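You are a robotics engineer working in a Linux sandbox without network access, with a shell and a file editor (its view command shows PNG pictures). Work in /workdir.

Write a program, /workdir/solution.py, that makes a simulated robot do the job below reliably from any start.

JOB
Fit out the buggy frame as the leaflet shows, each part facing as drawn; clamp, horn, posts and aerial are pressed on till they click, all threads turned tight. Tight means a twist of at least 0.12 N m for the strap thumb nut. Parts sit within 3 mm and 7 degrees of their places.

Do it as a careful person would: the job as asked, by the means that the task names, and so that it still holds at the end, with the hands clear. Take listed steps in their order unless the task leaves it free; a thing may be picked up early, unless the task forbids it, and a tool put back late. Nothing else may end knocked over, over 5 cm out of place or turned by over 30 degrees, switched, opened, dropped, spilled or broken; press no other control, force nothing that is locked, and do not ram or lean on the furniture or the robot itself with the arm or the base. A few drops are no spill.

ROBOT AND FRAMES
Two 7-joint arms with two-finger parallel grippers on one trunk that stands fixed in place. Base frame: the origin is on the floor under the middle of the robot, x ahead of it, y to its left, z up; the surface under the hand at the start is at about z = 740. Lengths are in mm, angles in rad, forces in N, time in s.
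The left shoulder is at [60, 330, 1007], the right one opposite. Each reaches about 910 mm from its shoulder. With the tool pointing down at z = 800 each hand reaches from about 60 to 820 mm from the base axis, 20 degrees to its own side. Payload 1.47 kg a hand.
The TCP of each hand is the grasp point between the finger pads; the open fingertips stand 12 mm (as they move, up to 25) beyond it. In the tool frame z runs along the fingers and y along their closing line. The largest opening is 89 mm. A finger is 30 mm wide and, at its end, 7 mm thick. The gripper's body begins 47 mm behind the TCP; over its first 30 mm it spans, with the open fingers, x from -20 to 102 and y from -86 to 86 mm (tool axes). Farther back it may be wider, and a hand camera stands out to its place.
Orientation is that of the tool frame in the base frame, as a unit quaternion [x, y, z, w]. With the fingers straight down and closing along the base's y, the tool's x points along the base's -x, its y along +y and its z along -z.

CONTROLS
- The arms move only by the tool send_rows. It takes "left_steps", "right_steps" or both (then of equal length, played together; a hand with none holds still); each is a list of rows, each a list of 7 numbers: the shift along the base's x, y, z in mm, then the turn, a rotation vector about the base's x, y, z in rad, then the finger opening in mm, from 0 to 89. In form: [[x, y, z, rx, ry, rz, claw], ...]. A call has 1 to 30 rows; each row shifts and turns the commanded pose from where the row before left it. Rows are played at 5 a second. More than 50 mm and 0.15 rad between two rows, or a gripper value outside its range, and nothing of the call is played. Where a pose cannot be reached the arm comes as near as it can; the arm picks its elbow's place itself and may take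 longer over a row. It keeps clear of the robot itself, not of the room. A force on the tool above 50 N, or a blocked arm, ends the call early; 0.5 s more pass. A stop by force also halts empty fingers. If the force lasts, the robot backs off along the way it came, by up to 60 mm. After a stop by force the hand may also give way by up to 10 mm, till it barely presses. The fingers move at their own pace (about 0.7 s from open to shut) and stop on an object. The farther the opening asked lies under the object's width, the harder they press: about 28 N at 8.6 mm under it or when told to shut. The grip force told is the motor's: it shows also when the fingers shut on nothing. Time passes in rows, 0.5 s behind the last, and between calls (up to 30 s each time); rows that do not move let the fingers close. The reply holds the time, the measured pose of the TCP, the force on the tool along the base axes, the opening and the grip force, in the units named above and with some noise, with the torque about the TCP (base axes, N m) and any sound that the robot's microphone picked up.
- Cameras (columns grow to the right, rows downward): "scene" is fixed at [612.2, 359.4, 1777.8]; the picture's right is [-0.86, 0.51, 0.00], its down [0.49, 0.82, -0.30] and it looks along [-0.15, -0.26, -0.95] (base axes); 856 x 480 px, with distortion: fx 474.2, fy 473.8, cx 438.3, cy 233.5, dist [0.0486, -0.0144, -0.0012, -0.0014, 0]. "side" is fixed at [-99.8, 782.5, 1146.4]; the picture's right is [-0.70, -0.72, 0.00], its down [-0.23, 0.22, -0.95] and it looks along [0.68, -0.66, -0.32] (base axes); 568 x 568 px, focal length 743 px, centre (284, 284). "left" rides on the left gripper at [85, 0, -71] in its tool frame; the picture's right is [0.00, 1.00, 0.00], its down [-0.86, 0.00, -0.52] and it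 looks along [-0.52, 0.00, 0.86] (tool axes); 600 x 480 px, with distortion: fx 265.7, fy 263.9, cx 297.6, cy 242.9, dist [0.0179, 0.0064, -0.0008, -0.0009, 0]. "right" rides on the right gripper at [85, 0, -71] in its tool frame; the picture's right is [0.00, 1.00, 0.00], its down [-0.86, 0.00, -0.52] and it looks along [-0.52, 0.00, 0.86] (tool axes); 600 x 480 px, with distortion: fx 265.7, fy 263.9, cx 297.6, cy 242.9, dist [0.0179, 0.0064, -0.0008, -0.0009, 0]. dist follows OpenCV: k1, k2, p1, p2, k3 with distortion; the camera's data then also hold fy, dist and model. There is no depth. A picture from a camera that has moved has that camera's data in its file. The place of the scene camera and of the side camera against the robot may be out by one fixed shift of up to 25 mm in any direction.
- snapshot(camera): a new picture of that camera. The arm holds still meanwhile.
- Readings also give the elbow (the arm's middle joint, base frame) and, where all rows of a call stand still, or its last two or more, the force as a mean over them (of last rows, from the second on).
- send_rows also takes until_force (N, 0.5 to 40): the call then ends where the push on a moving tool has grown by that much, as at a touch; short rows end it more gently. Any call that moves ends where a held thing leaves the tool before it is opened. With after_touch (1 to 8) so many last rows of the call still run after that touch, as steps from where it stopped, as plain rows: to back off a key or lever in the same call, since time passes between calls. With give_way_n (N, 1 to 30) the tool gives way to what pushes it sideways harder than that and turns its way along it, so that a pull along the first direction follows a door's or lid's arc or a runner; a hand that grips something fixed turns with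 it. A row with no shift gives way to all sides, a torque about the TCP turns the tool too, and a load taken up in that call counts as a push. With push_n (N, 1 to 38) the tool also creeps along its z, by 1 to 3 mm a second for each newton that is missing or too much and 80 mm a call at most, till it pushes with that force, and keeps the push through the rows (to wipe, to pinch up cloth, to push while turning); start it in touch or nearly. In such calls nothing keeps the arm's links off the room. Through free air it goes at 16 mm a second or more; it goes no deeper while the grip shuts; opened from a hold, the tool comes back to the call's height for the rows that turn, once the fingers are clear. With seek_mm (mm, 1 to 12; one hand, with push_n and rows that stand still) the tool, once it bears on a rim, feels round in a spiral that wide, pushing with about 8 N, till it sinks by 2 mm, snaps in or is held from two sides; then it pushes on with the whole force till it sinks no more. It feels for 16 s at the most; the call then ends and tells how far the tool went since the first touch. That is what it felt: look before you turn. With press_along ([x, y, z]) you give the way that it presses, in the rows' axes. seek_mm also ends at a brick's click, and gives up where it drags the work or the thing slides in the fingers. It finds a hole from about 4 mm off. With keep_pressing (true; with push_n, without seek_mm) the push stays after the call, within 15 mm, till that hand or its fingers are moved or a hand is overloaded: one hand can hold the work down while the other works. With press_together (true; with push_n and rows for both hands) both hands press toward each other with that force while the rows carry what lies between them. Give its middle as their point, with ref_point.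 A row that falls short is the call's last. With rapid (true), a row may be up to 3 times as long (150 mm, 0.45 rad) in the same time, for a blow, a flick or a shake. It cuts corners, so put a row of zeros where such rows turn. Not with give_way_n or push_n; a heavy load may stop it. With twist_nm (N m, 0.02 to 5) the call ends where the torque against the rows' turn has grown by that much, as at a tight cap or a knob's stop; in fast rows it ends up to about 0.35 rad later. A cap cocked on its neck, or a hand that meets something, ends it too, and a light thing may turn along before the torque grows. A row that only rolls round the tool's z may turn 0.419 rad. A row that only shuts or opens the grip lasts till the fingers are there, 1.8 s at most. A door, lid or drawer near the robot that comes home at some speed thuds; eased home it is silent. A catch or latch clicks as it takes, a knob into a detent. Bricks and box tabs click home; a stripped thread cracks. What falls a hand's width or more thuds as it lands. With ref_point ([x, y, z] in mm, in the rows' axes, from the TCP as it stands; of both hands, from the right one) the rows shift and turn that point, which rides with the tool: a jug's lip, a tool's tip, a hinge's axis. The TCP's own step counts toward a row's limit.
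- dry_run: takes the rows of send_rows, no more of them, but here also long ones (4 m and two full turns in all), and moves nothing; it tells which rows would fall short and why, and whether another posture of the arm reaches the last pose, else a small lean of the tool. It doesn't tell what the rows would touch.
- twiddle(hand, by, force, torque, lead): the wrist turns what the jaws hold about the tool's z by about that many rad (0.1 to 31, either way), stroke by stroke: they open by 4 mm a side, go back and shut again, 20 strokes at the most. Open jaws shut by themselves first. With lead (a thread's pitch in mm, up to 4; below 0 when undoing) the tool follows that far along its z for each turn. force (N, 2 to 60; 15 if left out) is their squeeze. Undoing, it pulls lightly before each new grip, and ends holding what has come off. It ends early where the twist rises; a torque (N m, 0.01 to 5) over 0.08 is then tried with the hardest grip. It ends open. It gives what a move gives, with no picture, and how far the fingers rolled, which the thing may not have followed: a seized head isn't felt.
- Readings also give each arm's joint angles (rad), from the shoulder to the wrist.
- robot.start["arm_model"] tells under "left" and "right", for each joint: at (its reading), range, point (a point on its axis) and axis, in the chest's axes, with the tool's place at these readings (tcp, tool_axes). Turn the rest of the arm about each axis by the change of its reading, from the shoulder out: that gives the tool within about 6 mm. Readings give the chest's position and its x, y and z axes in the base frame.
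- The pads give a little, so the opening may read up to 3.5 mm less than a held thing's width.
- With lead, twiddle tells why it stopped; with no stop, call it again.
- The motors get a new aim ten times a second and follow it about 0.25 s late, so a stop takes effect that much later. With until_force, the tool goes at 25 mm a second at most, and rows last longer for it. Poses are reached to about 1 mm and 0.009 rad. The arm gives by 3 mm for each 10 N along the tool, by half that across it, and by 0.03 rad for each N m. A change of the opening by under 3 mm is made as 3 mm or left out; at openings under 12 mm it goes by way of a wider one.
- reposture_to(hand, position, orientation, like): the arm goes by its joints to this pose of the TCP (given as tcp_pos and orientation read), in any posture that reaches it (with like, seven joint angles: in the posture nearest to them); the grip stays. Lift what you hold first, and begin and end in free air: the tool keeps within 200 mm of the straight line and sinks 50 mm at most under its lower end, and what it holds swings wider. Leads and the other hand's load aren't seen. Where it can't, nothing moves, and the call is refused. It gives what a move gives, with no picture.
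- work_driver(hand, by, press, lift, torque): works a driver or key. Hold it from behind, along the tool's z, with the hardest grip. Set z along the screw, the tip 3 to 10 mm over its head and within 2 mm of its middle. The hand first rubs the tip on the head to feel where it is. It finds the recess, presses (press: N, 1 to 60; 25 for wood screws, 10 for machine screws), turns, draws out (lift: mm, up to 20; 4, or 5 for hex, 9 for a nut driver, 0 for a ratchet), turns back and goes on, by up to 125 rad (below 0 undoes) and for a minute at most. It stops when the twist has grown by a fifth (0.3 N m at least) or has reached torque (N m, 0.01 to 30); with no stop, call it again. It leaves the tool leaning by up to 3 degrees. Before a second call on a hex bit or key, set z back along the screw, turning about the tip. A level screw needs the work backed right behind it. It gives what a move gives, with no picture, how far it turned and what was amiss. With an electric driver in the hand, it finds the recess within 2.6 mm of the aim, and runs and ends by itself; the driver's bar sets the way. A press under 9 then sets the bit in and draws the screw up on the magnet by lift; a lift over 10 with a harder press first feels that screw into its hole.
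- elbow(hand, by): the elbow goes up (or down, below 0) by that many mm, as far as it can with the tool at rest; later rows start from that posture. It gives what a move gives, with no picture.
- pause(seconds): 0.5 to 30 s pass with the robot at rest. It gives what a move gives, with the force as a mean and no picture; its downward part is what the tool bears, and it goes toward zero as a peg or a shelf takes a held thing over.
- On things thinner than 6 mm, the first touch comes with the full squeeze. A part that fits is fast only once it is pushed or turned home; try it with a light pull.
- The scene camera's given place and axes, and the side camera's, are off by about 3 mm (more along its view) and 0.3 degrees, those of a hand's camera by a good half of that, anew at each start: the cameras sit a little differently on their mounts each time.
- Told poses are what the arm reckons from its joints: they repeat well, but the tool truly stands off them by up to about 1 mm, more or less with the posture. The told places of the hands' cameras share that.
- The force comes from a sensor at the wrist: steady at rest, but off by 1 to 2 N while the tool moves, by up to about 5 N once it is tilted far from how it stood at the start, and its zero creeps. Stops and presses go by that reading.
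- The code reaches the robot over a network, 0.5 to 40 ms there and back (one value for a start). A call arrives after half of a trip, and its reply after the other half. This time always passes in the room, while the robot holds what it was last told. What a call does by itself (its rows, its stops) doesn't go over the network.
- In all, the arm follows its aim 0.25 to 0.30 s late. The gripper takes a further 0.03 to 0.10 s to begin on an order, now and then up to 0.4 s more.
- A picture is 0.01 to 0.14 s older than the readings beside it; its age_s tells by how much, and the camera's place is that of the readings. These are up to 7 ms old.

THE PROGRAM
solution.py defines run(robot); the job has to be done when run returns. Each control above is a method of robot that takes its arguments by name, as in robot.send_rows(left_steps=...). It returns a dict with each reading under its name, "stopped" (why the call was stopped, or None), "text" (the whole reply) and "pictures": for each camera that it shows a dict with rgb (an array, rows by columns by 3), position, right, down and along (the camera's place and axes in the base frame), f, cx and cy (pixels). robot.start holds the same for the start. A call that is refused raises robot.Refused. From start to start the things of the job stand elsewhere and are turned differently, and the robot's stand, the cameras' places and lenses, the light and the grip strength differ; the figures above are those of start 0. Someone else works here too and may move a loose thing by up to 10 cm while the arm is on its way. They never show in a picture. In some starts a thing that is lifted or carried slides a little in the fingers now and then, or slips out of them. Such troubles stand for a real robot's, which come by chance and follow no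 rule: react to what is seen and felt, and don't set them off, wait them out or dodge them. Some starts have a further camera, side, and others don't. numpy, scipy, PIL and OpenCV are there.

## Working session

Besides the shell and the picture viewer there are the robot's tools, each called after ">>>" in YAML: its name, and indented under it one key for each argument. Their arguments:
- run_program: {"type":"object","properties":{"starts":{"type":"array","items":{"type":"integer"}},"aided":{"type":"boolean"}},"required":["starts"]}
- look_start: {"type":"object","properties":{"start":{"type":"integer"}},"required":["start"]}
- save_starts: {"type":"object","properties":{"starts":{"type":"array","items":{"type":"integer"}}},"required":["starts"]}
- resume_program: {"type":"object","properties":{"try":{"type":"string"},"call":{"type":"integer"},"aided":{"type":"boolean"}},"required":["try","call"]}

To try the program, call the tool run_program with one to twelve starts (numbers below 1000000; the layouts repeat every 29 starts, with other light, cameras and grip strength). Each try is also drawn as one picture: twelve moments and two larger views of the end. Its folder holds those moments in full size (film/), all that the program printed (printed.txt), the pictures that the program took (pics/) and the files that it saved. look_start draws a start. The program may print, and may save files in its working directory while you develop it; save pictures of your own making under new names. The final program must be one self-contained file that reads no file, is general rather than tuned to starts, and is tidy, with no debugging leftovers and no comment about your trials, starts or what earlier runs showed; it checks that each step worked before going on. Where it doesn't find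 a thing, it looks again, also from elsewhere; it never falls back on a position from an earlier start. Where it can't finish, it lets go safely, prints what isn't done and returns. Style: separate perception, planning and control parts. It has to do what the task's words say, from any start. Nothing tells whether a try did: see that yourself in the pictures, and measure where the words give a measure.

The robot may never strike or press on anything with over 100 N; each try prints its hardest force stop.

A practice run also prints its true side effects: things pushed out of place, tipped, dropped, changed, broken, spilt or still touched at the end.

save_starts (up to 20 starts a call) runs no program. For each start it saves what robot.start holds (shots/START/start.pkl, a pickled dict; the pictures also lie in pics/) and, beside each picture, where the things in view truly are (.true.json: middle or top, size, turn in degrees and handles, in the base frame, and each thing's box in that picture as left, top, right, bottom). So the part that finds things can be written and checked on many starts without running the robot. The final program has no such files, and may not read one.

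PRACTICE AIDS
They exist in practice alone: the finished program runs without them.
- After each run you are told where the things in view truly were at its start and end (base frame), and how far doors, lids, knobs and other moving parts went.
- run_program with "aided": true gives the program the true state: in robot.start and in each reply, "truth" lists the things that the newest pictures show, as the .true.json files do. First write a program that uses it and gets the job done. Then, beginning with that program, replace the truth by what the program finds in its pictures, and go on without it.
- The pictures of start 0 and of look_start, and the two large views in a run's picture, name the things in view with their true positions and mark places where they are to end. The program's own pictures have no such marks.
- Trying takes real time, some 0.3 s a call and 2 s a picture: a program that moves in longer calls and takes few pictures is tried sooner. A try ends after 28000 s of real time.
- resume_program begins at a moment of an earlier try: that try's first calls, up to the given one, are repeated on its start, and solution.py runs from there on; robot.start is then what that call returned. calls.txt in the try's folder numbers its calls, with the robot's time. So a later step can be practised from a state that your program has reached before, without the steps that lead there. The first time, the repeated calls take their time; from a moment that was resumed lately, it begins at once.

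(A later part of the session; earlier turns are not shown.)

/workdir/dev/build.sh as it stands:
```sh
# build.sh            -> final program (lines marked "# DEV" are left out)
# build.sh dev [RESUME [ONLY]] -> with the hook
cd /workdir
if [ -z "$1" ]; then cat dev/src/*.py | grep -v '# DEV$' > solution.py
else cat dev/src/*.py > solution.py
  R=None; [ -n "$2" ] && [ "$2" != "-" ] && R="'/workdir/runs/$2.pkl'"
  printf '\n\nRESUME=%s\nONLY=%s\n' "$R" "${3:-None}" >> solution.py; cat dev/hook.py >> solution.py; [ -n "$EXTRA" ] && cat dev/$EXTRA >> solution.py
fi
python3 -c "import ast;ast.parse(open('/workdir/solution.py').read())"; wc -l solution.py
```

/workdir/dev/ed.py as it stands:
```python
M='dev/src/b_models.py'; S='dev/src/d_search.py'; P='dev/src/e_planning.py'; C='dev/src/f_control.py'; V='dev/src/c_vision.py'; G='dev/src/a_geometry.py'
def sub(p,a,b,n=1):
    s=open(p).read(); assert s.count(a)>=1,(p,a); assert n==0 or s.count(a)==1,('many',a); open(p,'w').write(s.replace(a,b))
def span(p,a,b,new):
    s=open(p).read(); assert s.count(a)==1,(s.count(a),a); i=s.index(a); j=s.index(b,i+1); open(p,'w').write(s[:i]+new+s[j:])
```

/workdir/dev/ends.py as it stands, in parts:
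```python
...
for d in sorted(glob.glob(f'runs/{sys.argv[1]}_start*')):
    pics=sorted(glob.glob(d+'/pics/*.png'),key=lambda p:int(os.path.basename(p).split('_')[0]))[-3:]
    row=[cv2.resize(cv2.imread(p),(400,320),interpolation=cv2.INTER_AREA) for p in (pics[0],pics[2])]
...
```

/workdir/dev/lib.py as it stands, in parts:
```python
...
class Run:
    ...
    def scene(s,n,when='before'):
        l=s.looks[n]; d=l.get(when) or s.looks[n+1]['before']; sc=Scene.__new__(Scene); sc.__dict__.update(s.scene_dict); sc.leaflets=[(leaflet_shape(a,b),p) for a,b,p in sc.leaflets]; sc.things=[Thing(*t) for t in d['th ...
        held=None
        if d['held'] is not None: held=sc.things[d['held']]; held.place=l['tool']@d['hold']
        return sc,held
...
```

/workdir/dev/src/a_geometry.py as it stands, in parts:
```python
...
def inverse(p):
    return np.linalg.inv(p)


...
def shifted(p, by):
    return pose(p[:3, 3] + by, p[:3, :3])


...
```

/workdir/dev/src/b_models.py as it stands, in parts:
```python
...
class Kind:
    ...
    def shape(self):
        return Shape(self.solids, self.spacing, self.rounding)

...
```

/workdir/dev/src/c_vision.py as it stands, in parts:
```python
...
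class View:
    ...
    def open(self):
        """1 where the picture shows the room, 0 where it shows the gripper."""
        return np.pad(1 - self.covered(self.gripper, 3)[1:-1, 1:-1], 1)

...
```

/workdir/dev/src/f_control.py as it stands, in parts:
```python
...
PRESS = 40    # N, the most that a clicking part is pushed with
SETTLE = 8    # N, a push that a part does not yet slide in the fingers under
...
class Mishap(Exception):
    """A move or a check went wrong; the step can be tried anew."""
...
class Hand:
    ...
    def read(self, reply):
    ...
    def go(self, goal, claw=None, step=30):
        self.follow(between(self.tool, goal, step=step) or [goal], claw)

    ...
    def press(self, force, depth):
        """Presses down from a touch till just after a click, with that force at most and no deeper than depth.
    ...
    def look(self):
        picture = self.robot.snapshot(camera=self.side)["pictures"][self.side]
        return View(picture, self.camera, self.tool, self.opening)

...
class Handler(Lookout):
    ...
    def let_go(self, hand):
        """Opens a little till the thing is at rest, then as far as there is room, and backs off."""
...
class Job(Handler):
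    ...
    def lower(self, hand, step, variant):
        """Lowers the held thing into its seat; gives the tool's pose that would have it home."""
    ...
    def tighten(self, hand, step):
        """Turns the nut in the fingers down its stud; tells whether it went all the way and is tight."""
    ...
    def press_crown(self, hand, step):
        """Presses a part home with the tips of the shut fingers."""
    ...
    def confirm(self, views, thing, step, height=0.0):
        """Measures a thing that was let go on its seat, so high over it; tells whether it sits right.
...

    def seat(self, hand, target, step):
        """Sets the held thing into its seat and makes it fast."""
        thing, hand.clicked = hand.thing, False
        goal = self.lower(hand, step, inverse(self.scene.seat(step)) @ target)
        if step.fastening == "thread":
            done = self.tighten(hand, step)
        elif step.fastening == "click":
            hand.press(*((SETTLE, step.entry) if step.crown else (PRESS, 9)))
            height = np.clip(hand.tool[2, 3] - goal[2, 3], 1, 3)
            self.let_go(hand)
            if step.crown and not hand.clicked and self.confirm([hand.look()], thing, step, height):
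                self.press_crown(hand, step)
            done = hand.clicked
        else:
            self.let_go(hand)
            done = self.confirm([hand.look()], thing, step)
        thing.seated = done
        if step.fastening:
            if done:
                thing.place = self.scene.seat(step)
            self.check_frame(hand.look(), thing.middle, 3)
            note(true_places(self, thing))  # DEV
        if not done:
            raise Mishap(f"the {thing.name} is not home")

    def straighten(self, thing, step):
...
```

View /workdir/out/ends.png

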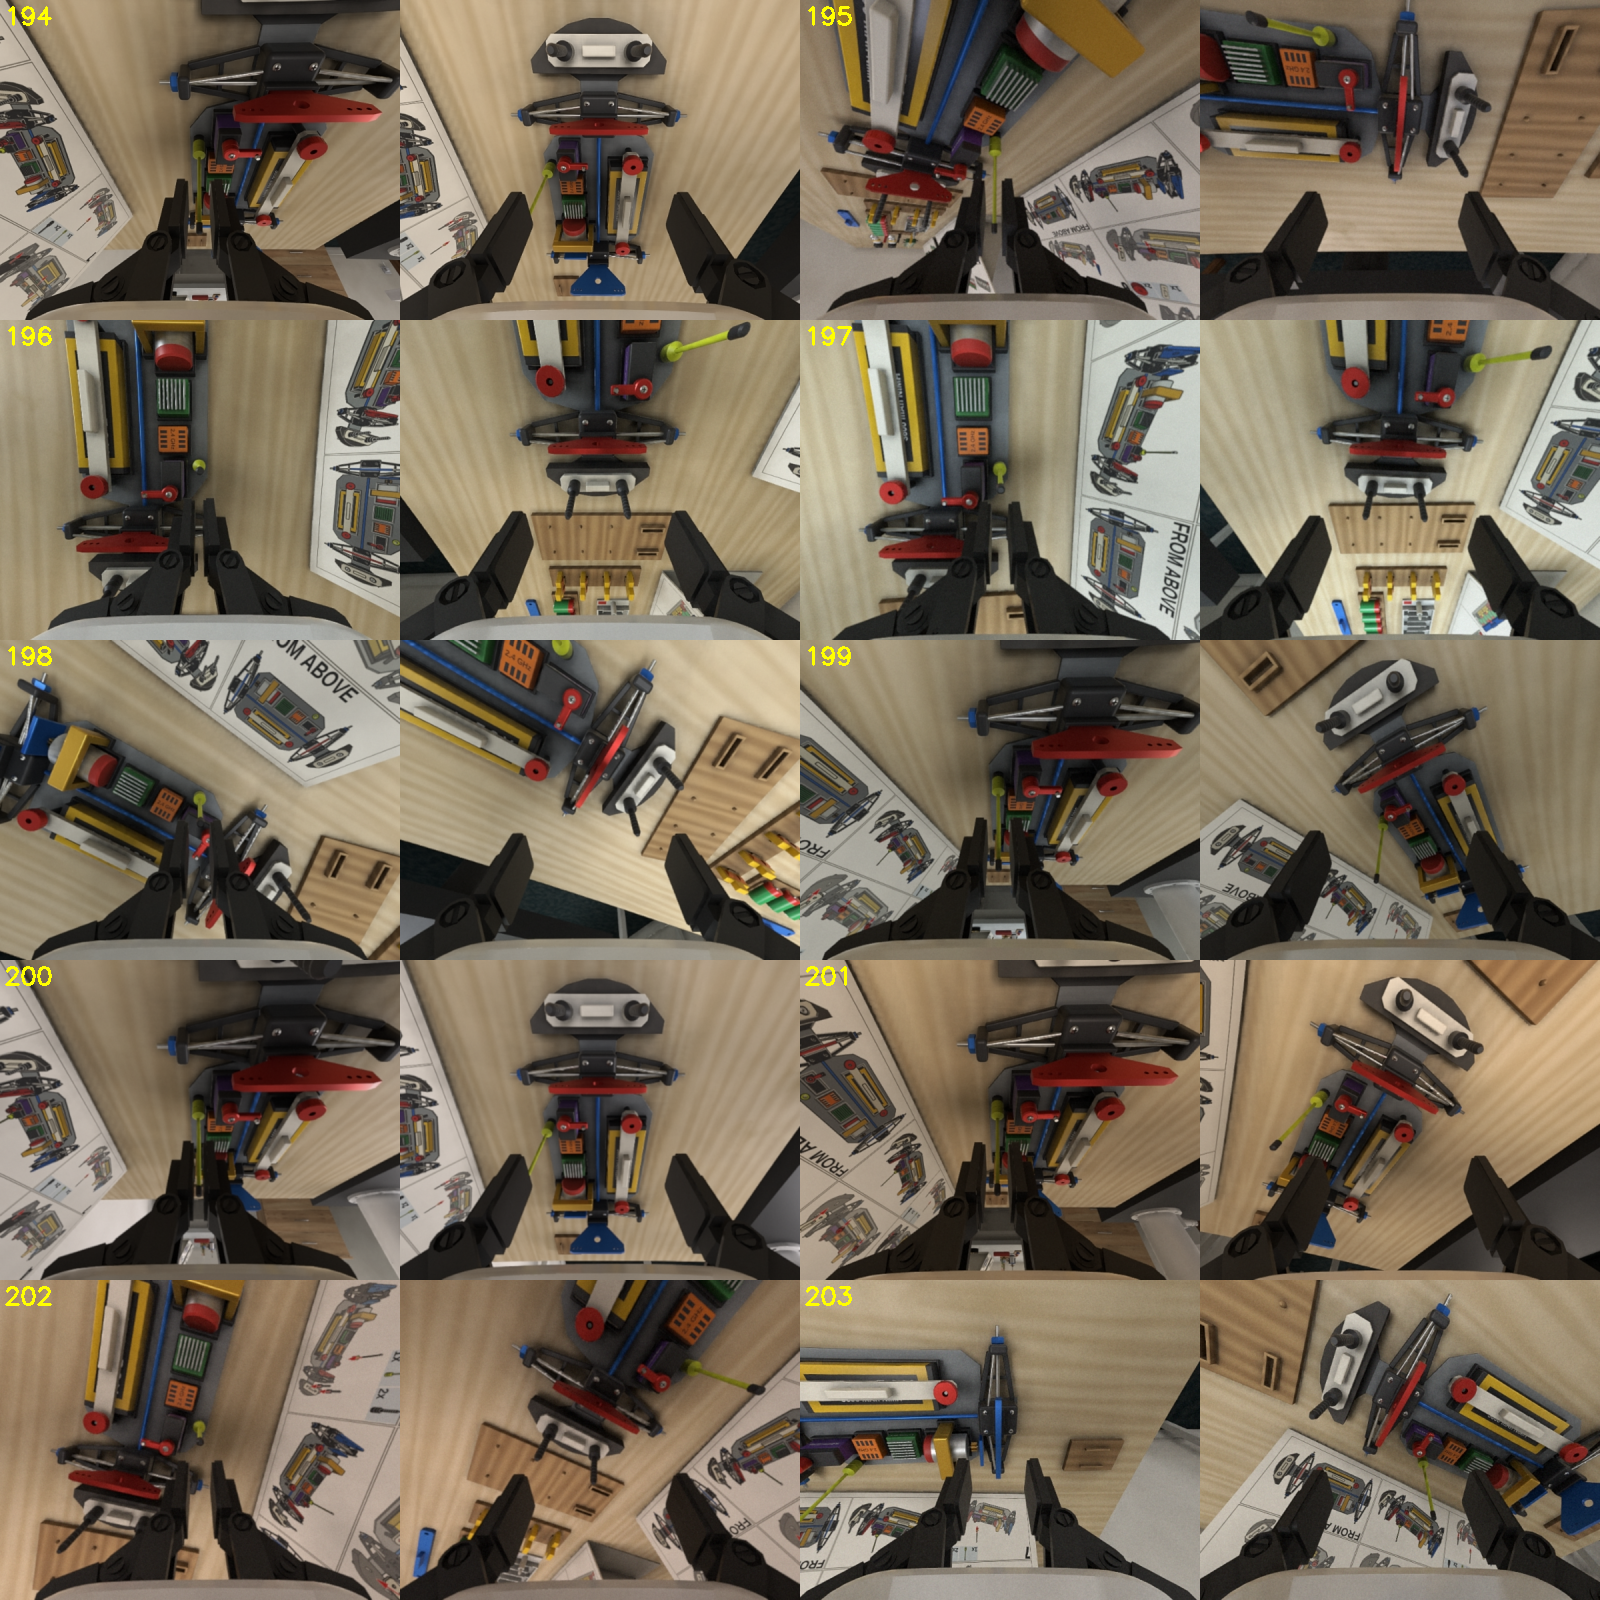

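```bash
cd /workdir; export OMP_NUM_THREADS=1; cat > dev/leaf.py <<'E'
import glob,os,numpy as np,cv2,sys
def pics(d): return sorted(glob.glob(d+'/pics/*.png'),key=lambda p:int(os.path.basename(p).split('_')[0]))
ref=cv2.imread(pics('runs/042_start198')[-3])
ref=cv2.warpAffine(ref,cv2.getRotationMatrix2D((430,115),33,2.2)+[[0,0,300-430],[0,0,190-115]],(600,340),flags=cv2.INTER_CUBIC)
cv2.imwrite('out/ref.png',ref)
sift=cv2.SIFT_create(); mask=np.zeros(ref.shape[:2],np.uint8); mask[20:320,40:560]=1
k0,d0=sift.detectAndCompute(cv2.cvtColor(ref,6),mask); bf=cv2.BFMatcher(); tiles=[]
for d in sorted(glob.glob('runs/038_start*')+glob.glob('runs/041_start*')+glob.glob('runs/042_start*'))[1:]:
    best=(0,None,None); P=pics(d)
    for p in P[4:6]+P[10:12]+P[-22:]:
        im=cv2.imread(p); k,de=sift.detectAndCompute(cv2.cvtColor(im,6),None)
        if de is None or len(k)<10: continue
        m=[a for a,b in bf.knnMatch(d0,de,k=2) if a.distance<0.75*b.distance]
        if len(m)<12: continue
        H,inl=cv2.findHomography(np.float32([k[a.trainIdx].pt for a in m]),np.float32([k0[a.queryIdx].pt for a in m]),cv2.RANSAC,4)
        if H is not None and inl.sum()>best[0] and 0.5<np.linalg.det(H[:2,:2]/H[2,2])<40: best=(inl.sum(),H,im)
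    t=cv2.warpPerspective(best[2],best[1],(600,340),flags=cv2.INTER_CUBIC) if best[0] else ref*0
    t=cv2.resize(t[90:310,60:540],(360,165),interpolation=cv2.INTER_AREA); cv2.putText(t,str(int(d[-3:])%29),(2,18),0,0.6,(0,0,255),2); tiles.append(t)
while len(tiles)%4: tiles.append(tiles[0]*0)
cv2.imwrite('out/leaf.png',np.vstack([np.hstack(tiles[i:i+4]) for i in range(0,len(tiles),4)]))
E
timeout 550 python3 dev/leaf.py
```

```text
(no output)
```

View /workdir/out/leaf.png

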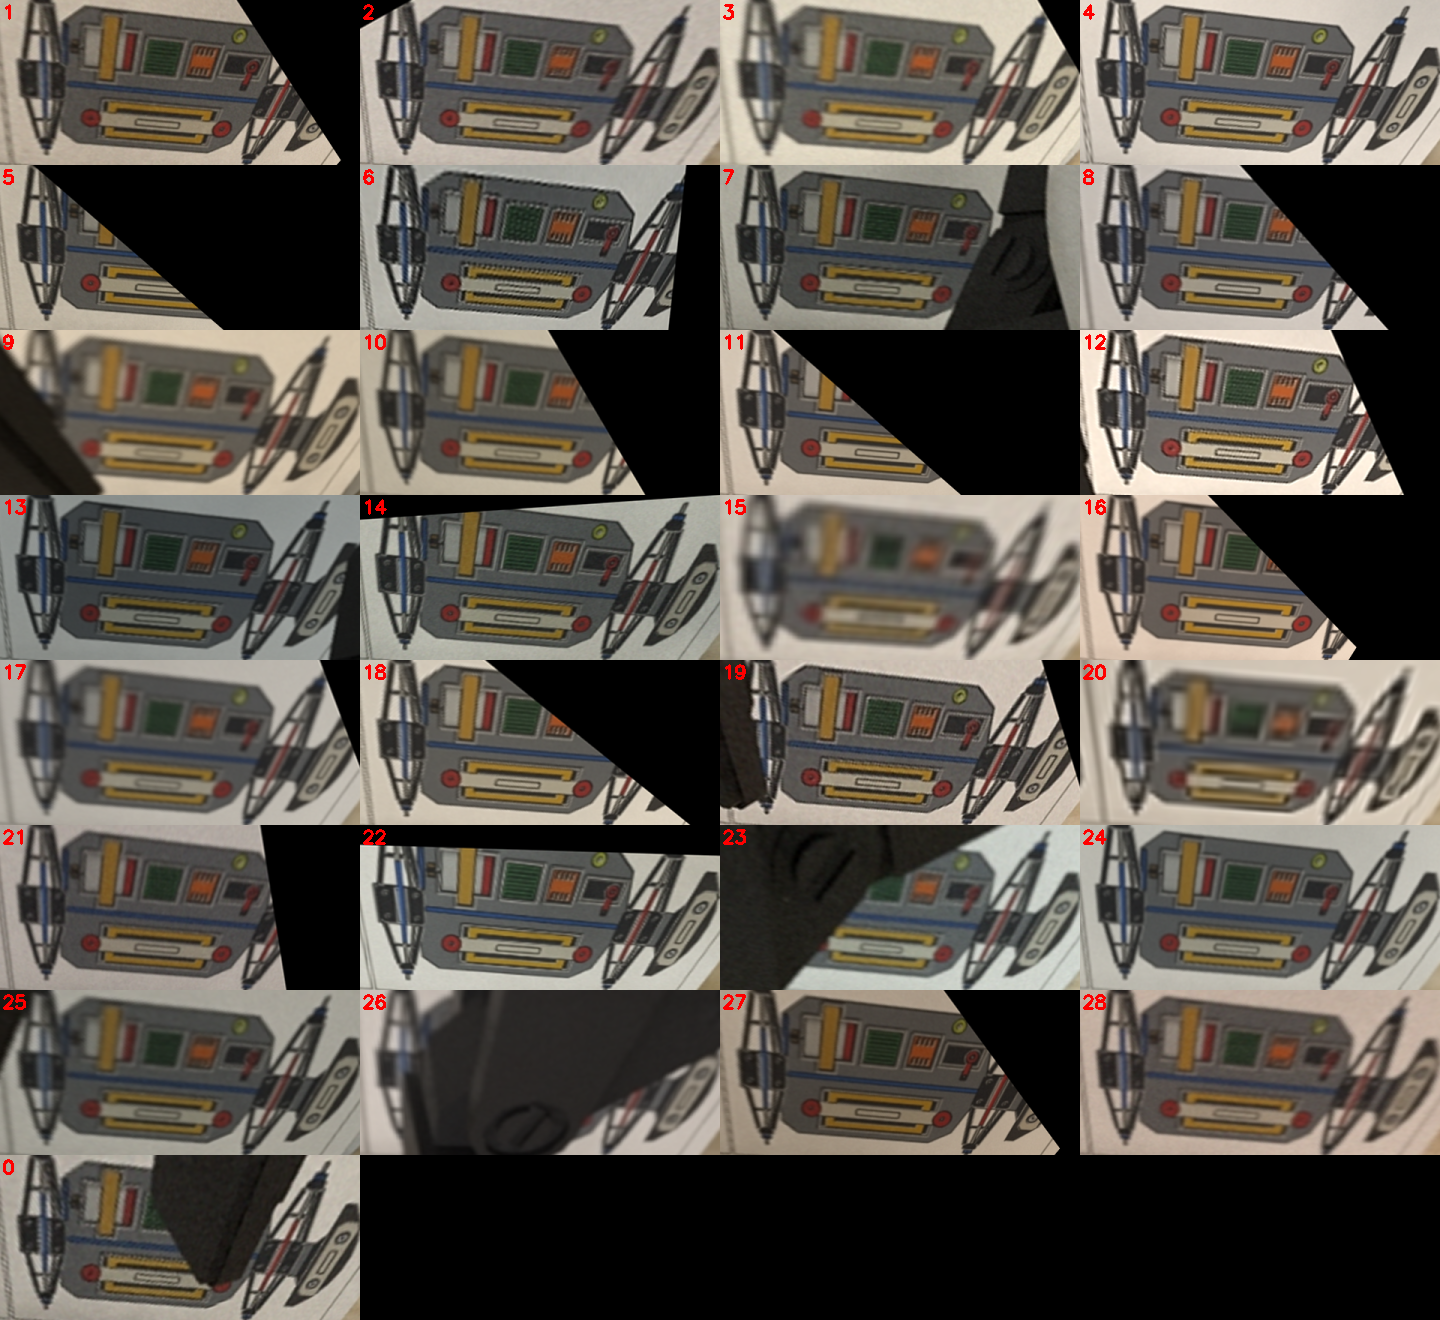

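```bash
cd /workdir; cat > dev/strip.py <<'E'
"""strip.py RUNDIR from to: the program's pictures (by order) as one sheet"""
import sys,glob,os,numpy as np,cv2
P=sorted(glob.glob(f'runs/{sys.argv[1]}/pics/*.png'),key=lambda p:int(os.path.basename(p).split('_')[0]))[int(sys.argv[2]):int(sys.argv[3]) or None]
W=int(os.environ.get('SIZE',300)); C=int(os.environ.get('COLS',5)); T=[]
for p in P:
    im=cv2.resize(cv2.imread(p),(W,W*4//5),interpolation=cv2.INTER_AREA); cv2.putText(im,os.path.basename(p)[:-4],(3,16),0,0.55,(0,255,255),2); T.append(im)
while len(T)%C: T.append(T[0]*0)
cv2.imwrite('out/strip.png',np.vstack([np.hstack(T[i:i+C]) for i in range(0,len(T),C)]))
E
python3 dev/strip.py 042_start195 -32 -7
```

```text
(no output)
```

View /workdir/out/strip.png

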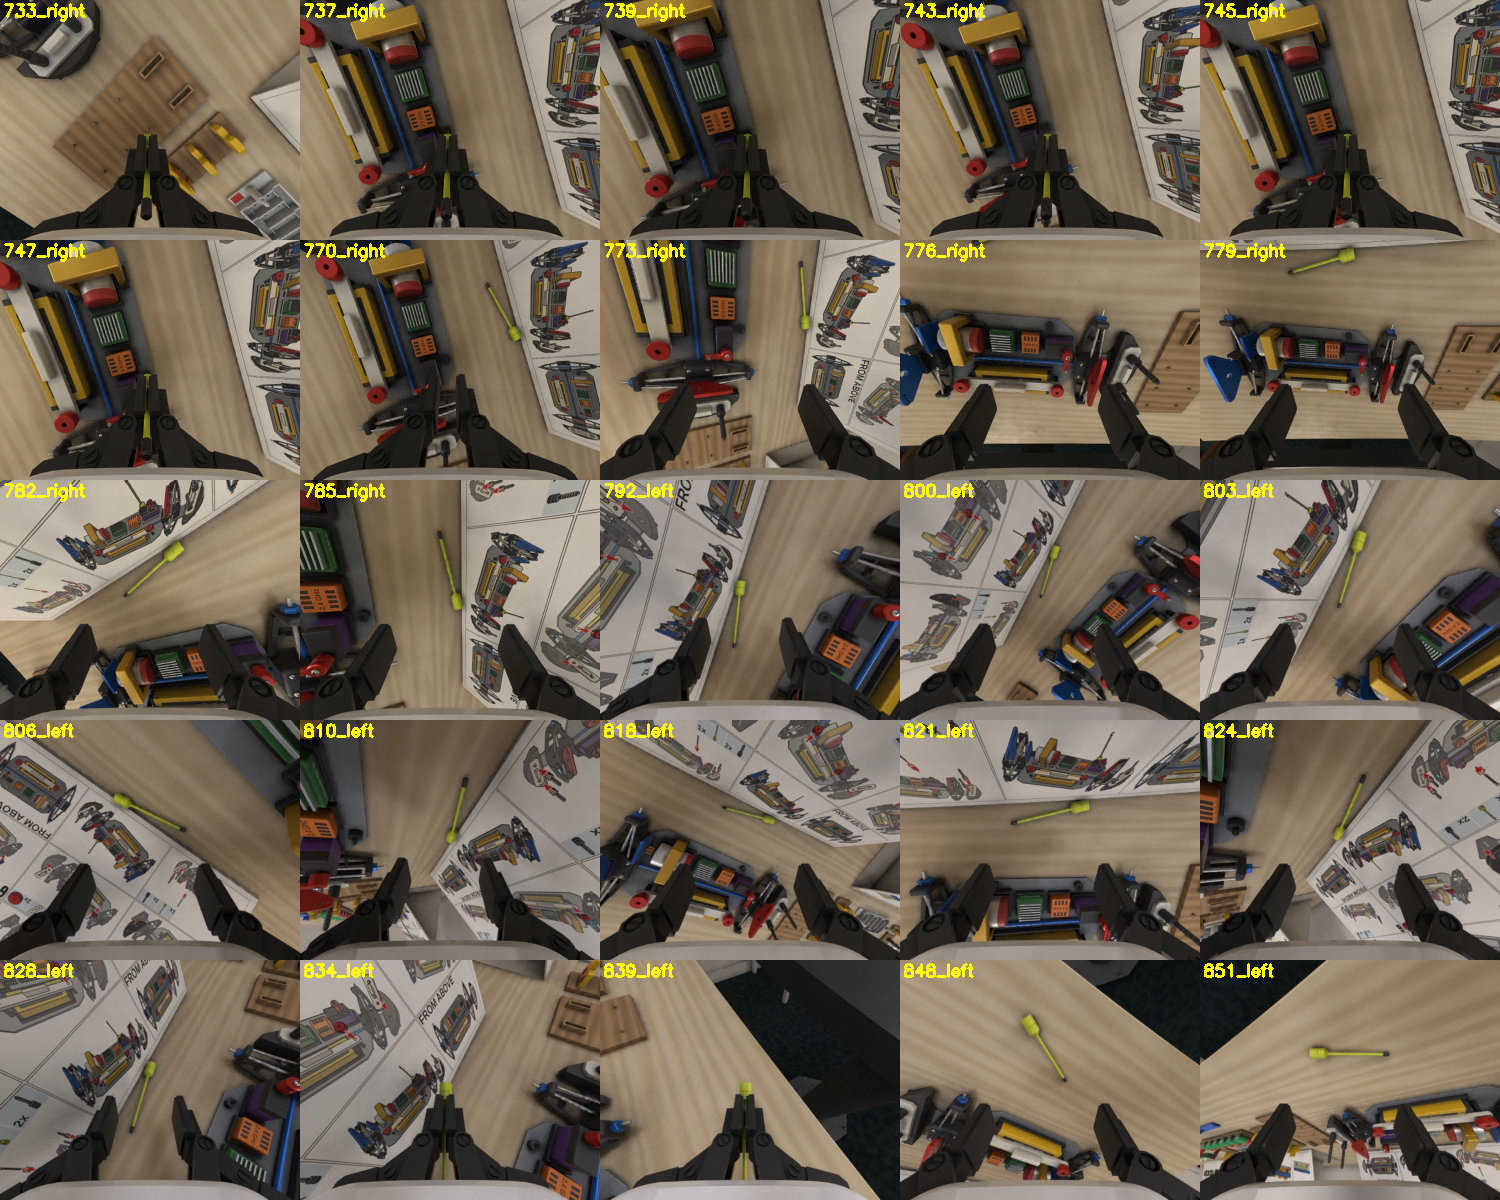

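```bash
cd /workdir; python3 - <<'E'
exec(open('dev/ed.py').read())
span(C,'    def seat(self, hand, target, step):','        thing.seated = done','''    def seat(self, hand, target, step):
        """Sets the held thing into its seat and makes it fast."""
        thing, hand.clicked = hand.thing, False
        goal = self.lower(hand, step, inverse(self.scene.seat(step)) @ target)
        if step.fastening == "thread":
            done = self.tighten(hand, step)
        elif step.crown:
            hand.press(SETTLE, step.entry)
            height = np.clip(hand.tool[2, 3] - goal[2, 3], 1, 3)
            self.let_go(hand)
            if not hand.clicked and self.confirm([hand.look()], thing, step, height):
                self.press_crown(hand, step)
            done = hand.clicked
        elif step.fastening == "click":
            hand.press(PRESS, 9)
            if not hand.clicked:  # it may only stand on the pin, and would fall
                hand.square = False
                hand.go(shifted(hand.tool, 15 * Z), step=6)
                raise Mishap(f"the {thing.name} does not click")
            self.let_go(hand)
            done = True
        else:
            self.let_go(hand)
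            done = self.confirm([hand.look()], thing, step)
''')
E
bash dev/build.sh dev -; sed -n '/    def seat(self, hand/,/    def straighten/p' dev/src/f_control.py | tail -14; cat dev/hook.py | head -70
```

```text
2539 solution.py
            done = True
        else:
            self.let_go(hand)
            done = self.confirm([hand.look()], thing, step)
        thing.seated = done
        if step.fastening:
            if done:
                thing.place = self.scene.seat(step)
            self.check_frame(hand.look(), thing.middle, 3)
            note(true_places(self, thing))  # DEV
        if not done:
            raise Mishap(f"the {thing.name} is not home")

    def straighten(self, thing, step):


# ---- dev hook (not part of the final program)
import pickle as _pk, traceback as _tb, time as _time, builtins as _b
np.set_printoptions(suppress=True,linewidth=200)
_looks=[]; _job=[]; _log=open('log.txt','w'); _calls=[0]
def note(*a,end='\n'): _b.print(*a,end=end,file=_log,flush=True)
_np=[0]
def print(*a,**k):
    note('\n!!',*a,f'(call {_calls[0]})'); _np[0]+=1
    if _np[0]<6 or str(a[0]).startswith(('All','Not','Giv')): _b.print(*[str(x)[:110] for x in a],**k)
def note_fit(name,fit,before,near):
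    change=fit.place@inverse(before)
    note(f"{name} {fit.share:.2f}",*(carry(change,near)-near).round(1),"|",*np.degrees(rotvec_of(change[:3,:3])).round(1),end="; ")
def brief(r): return ' / '.join(l for l in r['text'].split('\n') if not l.startswith(('left_','right_','chest','clock','truth','left joints','right joints')))[:500]
_TRUE={'servo':'steering servo','receiver':'receiver','controller':'speed controller','motor':'buggy motor','pack':'drive pack','horn':'servo horn','clamp':'motor clamp','buffer':'front buffer','strap':'pack strap','brace':'buffer brace','nut':'strap thumb nut','tall stay':'tall blue damper stay','short stay':'short red damper stay','post':'body post'}
_truth=[[]]
def true_places(job,thing):
    T=[t for t in _truth[0] if t['name']==_TRUE.get(thing.name)]
    if not T: return ''
    t=min(T,key=lambda t:np.linalg.norm(thing.middle-t['centre']))
    c=carry(thing.place,thing.kind.shape.corners); tilt=np.degrees(np.arccos(np.clip(thing.place[2,2],-1,1)))
    return f"TRUE {(t['centre']-thing.middle).round(1)} tilt {t.get('tilt')}/{tilt:.0f} yaw {t['yaw']}/{np.degrees(yaw_of(thing.place)):.0f}"
class _Counting:
    def __init__(s,robot,start): s._r=robot; s.start=start; s.Refused=robot.Refused
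    def __getattr__(s,name):
        f=getattr(s._r,name)
        def g(**k):
            _calls[0]+=1
            r=f(**k)
            if r.get('truth'): _truth[0]=r['truth']
            if r.get('heard') and r['heard']!='snap': note(f'[call {_calls[0]} heard {r["heard"]}]')
            if r.get('stopped') and not any(w in r['stopped'] for w in ('as much as was asked','it sank and bears','torque asked')): note(f'[call {_calls[0]} {name} stopped: {r["stopped"]}]')
            return r
        return g
def _state(hand):
    sc=_job[0].scene
    return dict(things=[(t.name,t.place.copy(),t.score,t.seated) for t in sc.things] if sc else [],
                held=sc.things.index(hand.thing) if hand.thing else None,hold=None if hand.hold is None else hand.hold.copy())
_look=Hand.look
def _hlook(self):
    cam=copy.copy(self.camera)
    v=_look(self)
    _looks.append(dict(side=self.side,mount=cam.mount,table=cam.table,window=cam.window,opening=self.opening,tool=self.tool,angles=self.angles,before=_state(self),truth=_truth[0]))
    note(f'#{len(_looks)-1}',end=' ')
    return v
Hand.look=_hlook
_play=Hand.play
def _hplay(self,*a,**k):
    if _looks and 'after' not in _looks[-1]: _looks[-1]['after']=_state(_job[0].hands[_looks[-1]['side']])
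    return _play(self,*a,**k)
Hand.play=_hplay
def _scene_dict(sc): return dict({k:v for k,v in sc.__dict__.items() if k!='things'},leaflets=[(a.lows[0,1],a.highs[0,1],p) for a,p in sc.leaflets]) if sc else None
def _plain(r): return {k:v for k,v in r.items() if k!='pictures'}
_init=Job.__init__
_saved=_pk.load(open(RESUME,'rb')) if RESUME else None
def _jinit(self,robot):
    _init(self,_Counting(robot,_saved['start'] if _saved else robot.start)); _job.append(self)
Job.__init__=_jinit
def _checkpoint(job,label):
    hands={s:dict(cam=h.camera.__dict__,reply=_plain(h.reply),parked=h.parked,claw=h.claw) for s,h in job.hands.items()}
    _pk.dump(dict(start=_plain(job.robot.start),calls=_calls[0],scene=_scene_dict(job.scene),hands=hands,done=_done,
                  things=[(t.name,t.place,t.score,t.seated) for t in job.scene.things]),open(f'state{label}.pkl','wb'))
    note(f'<<state{label} call {_calls[0]} clock {max(h.reply["clock"] for h in job.hands.values())} real {_time.time()-_t0:.0f} cpu {_time.process_time():.0f}>>')
_done=[]; _t0=_time.time()
_survey=Job.survey
def _hsurvey(self):
    if not _saved:
        _survey(self); note('missing',self.scene.missing()); return _checkpoint(self,'S')
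    _calls[0]=_saved['calls']; _done.extend(_saved['done'])
```

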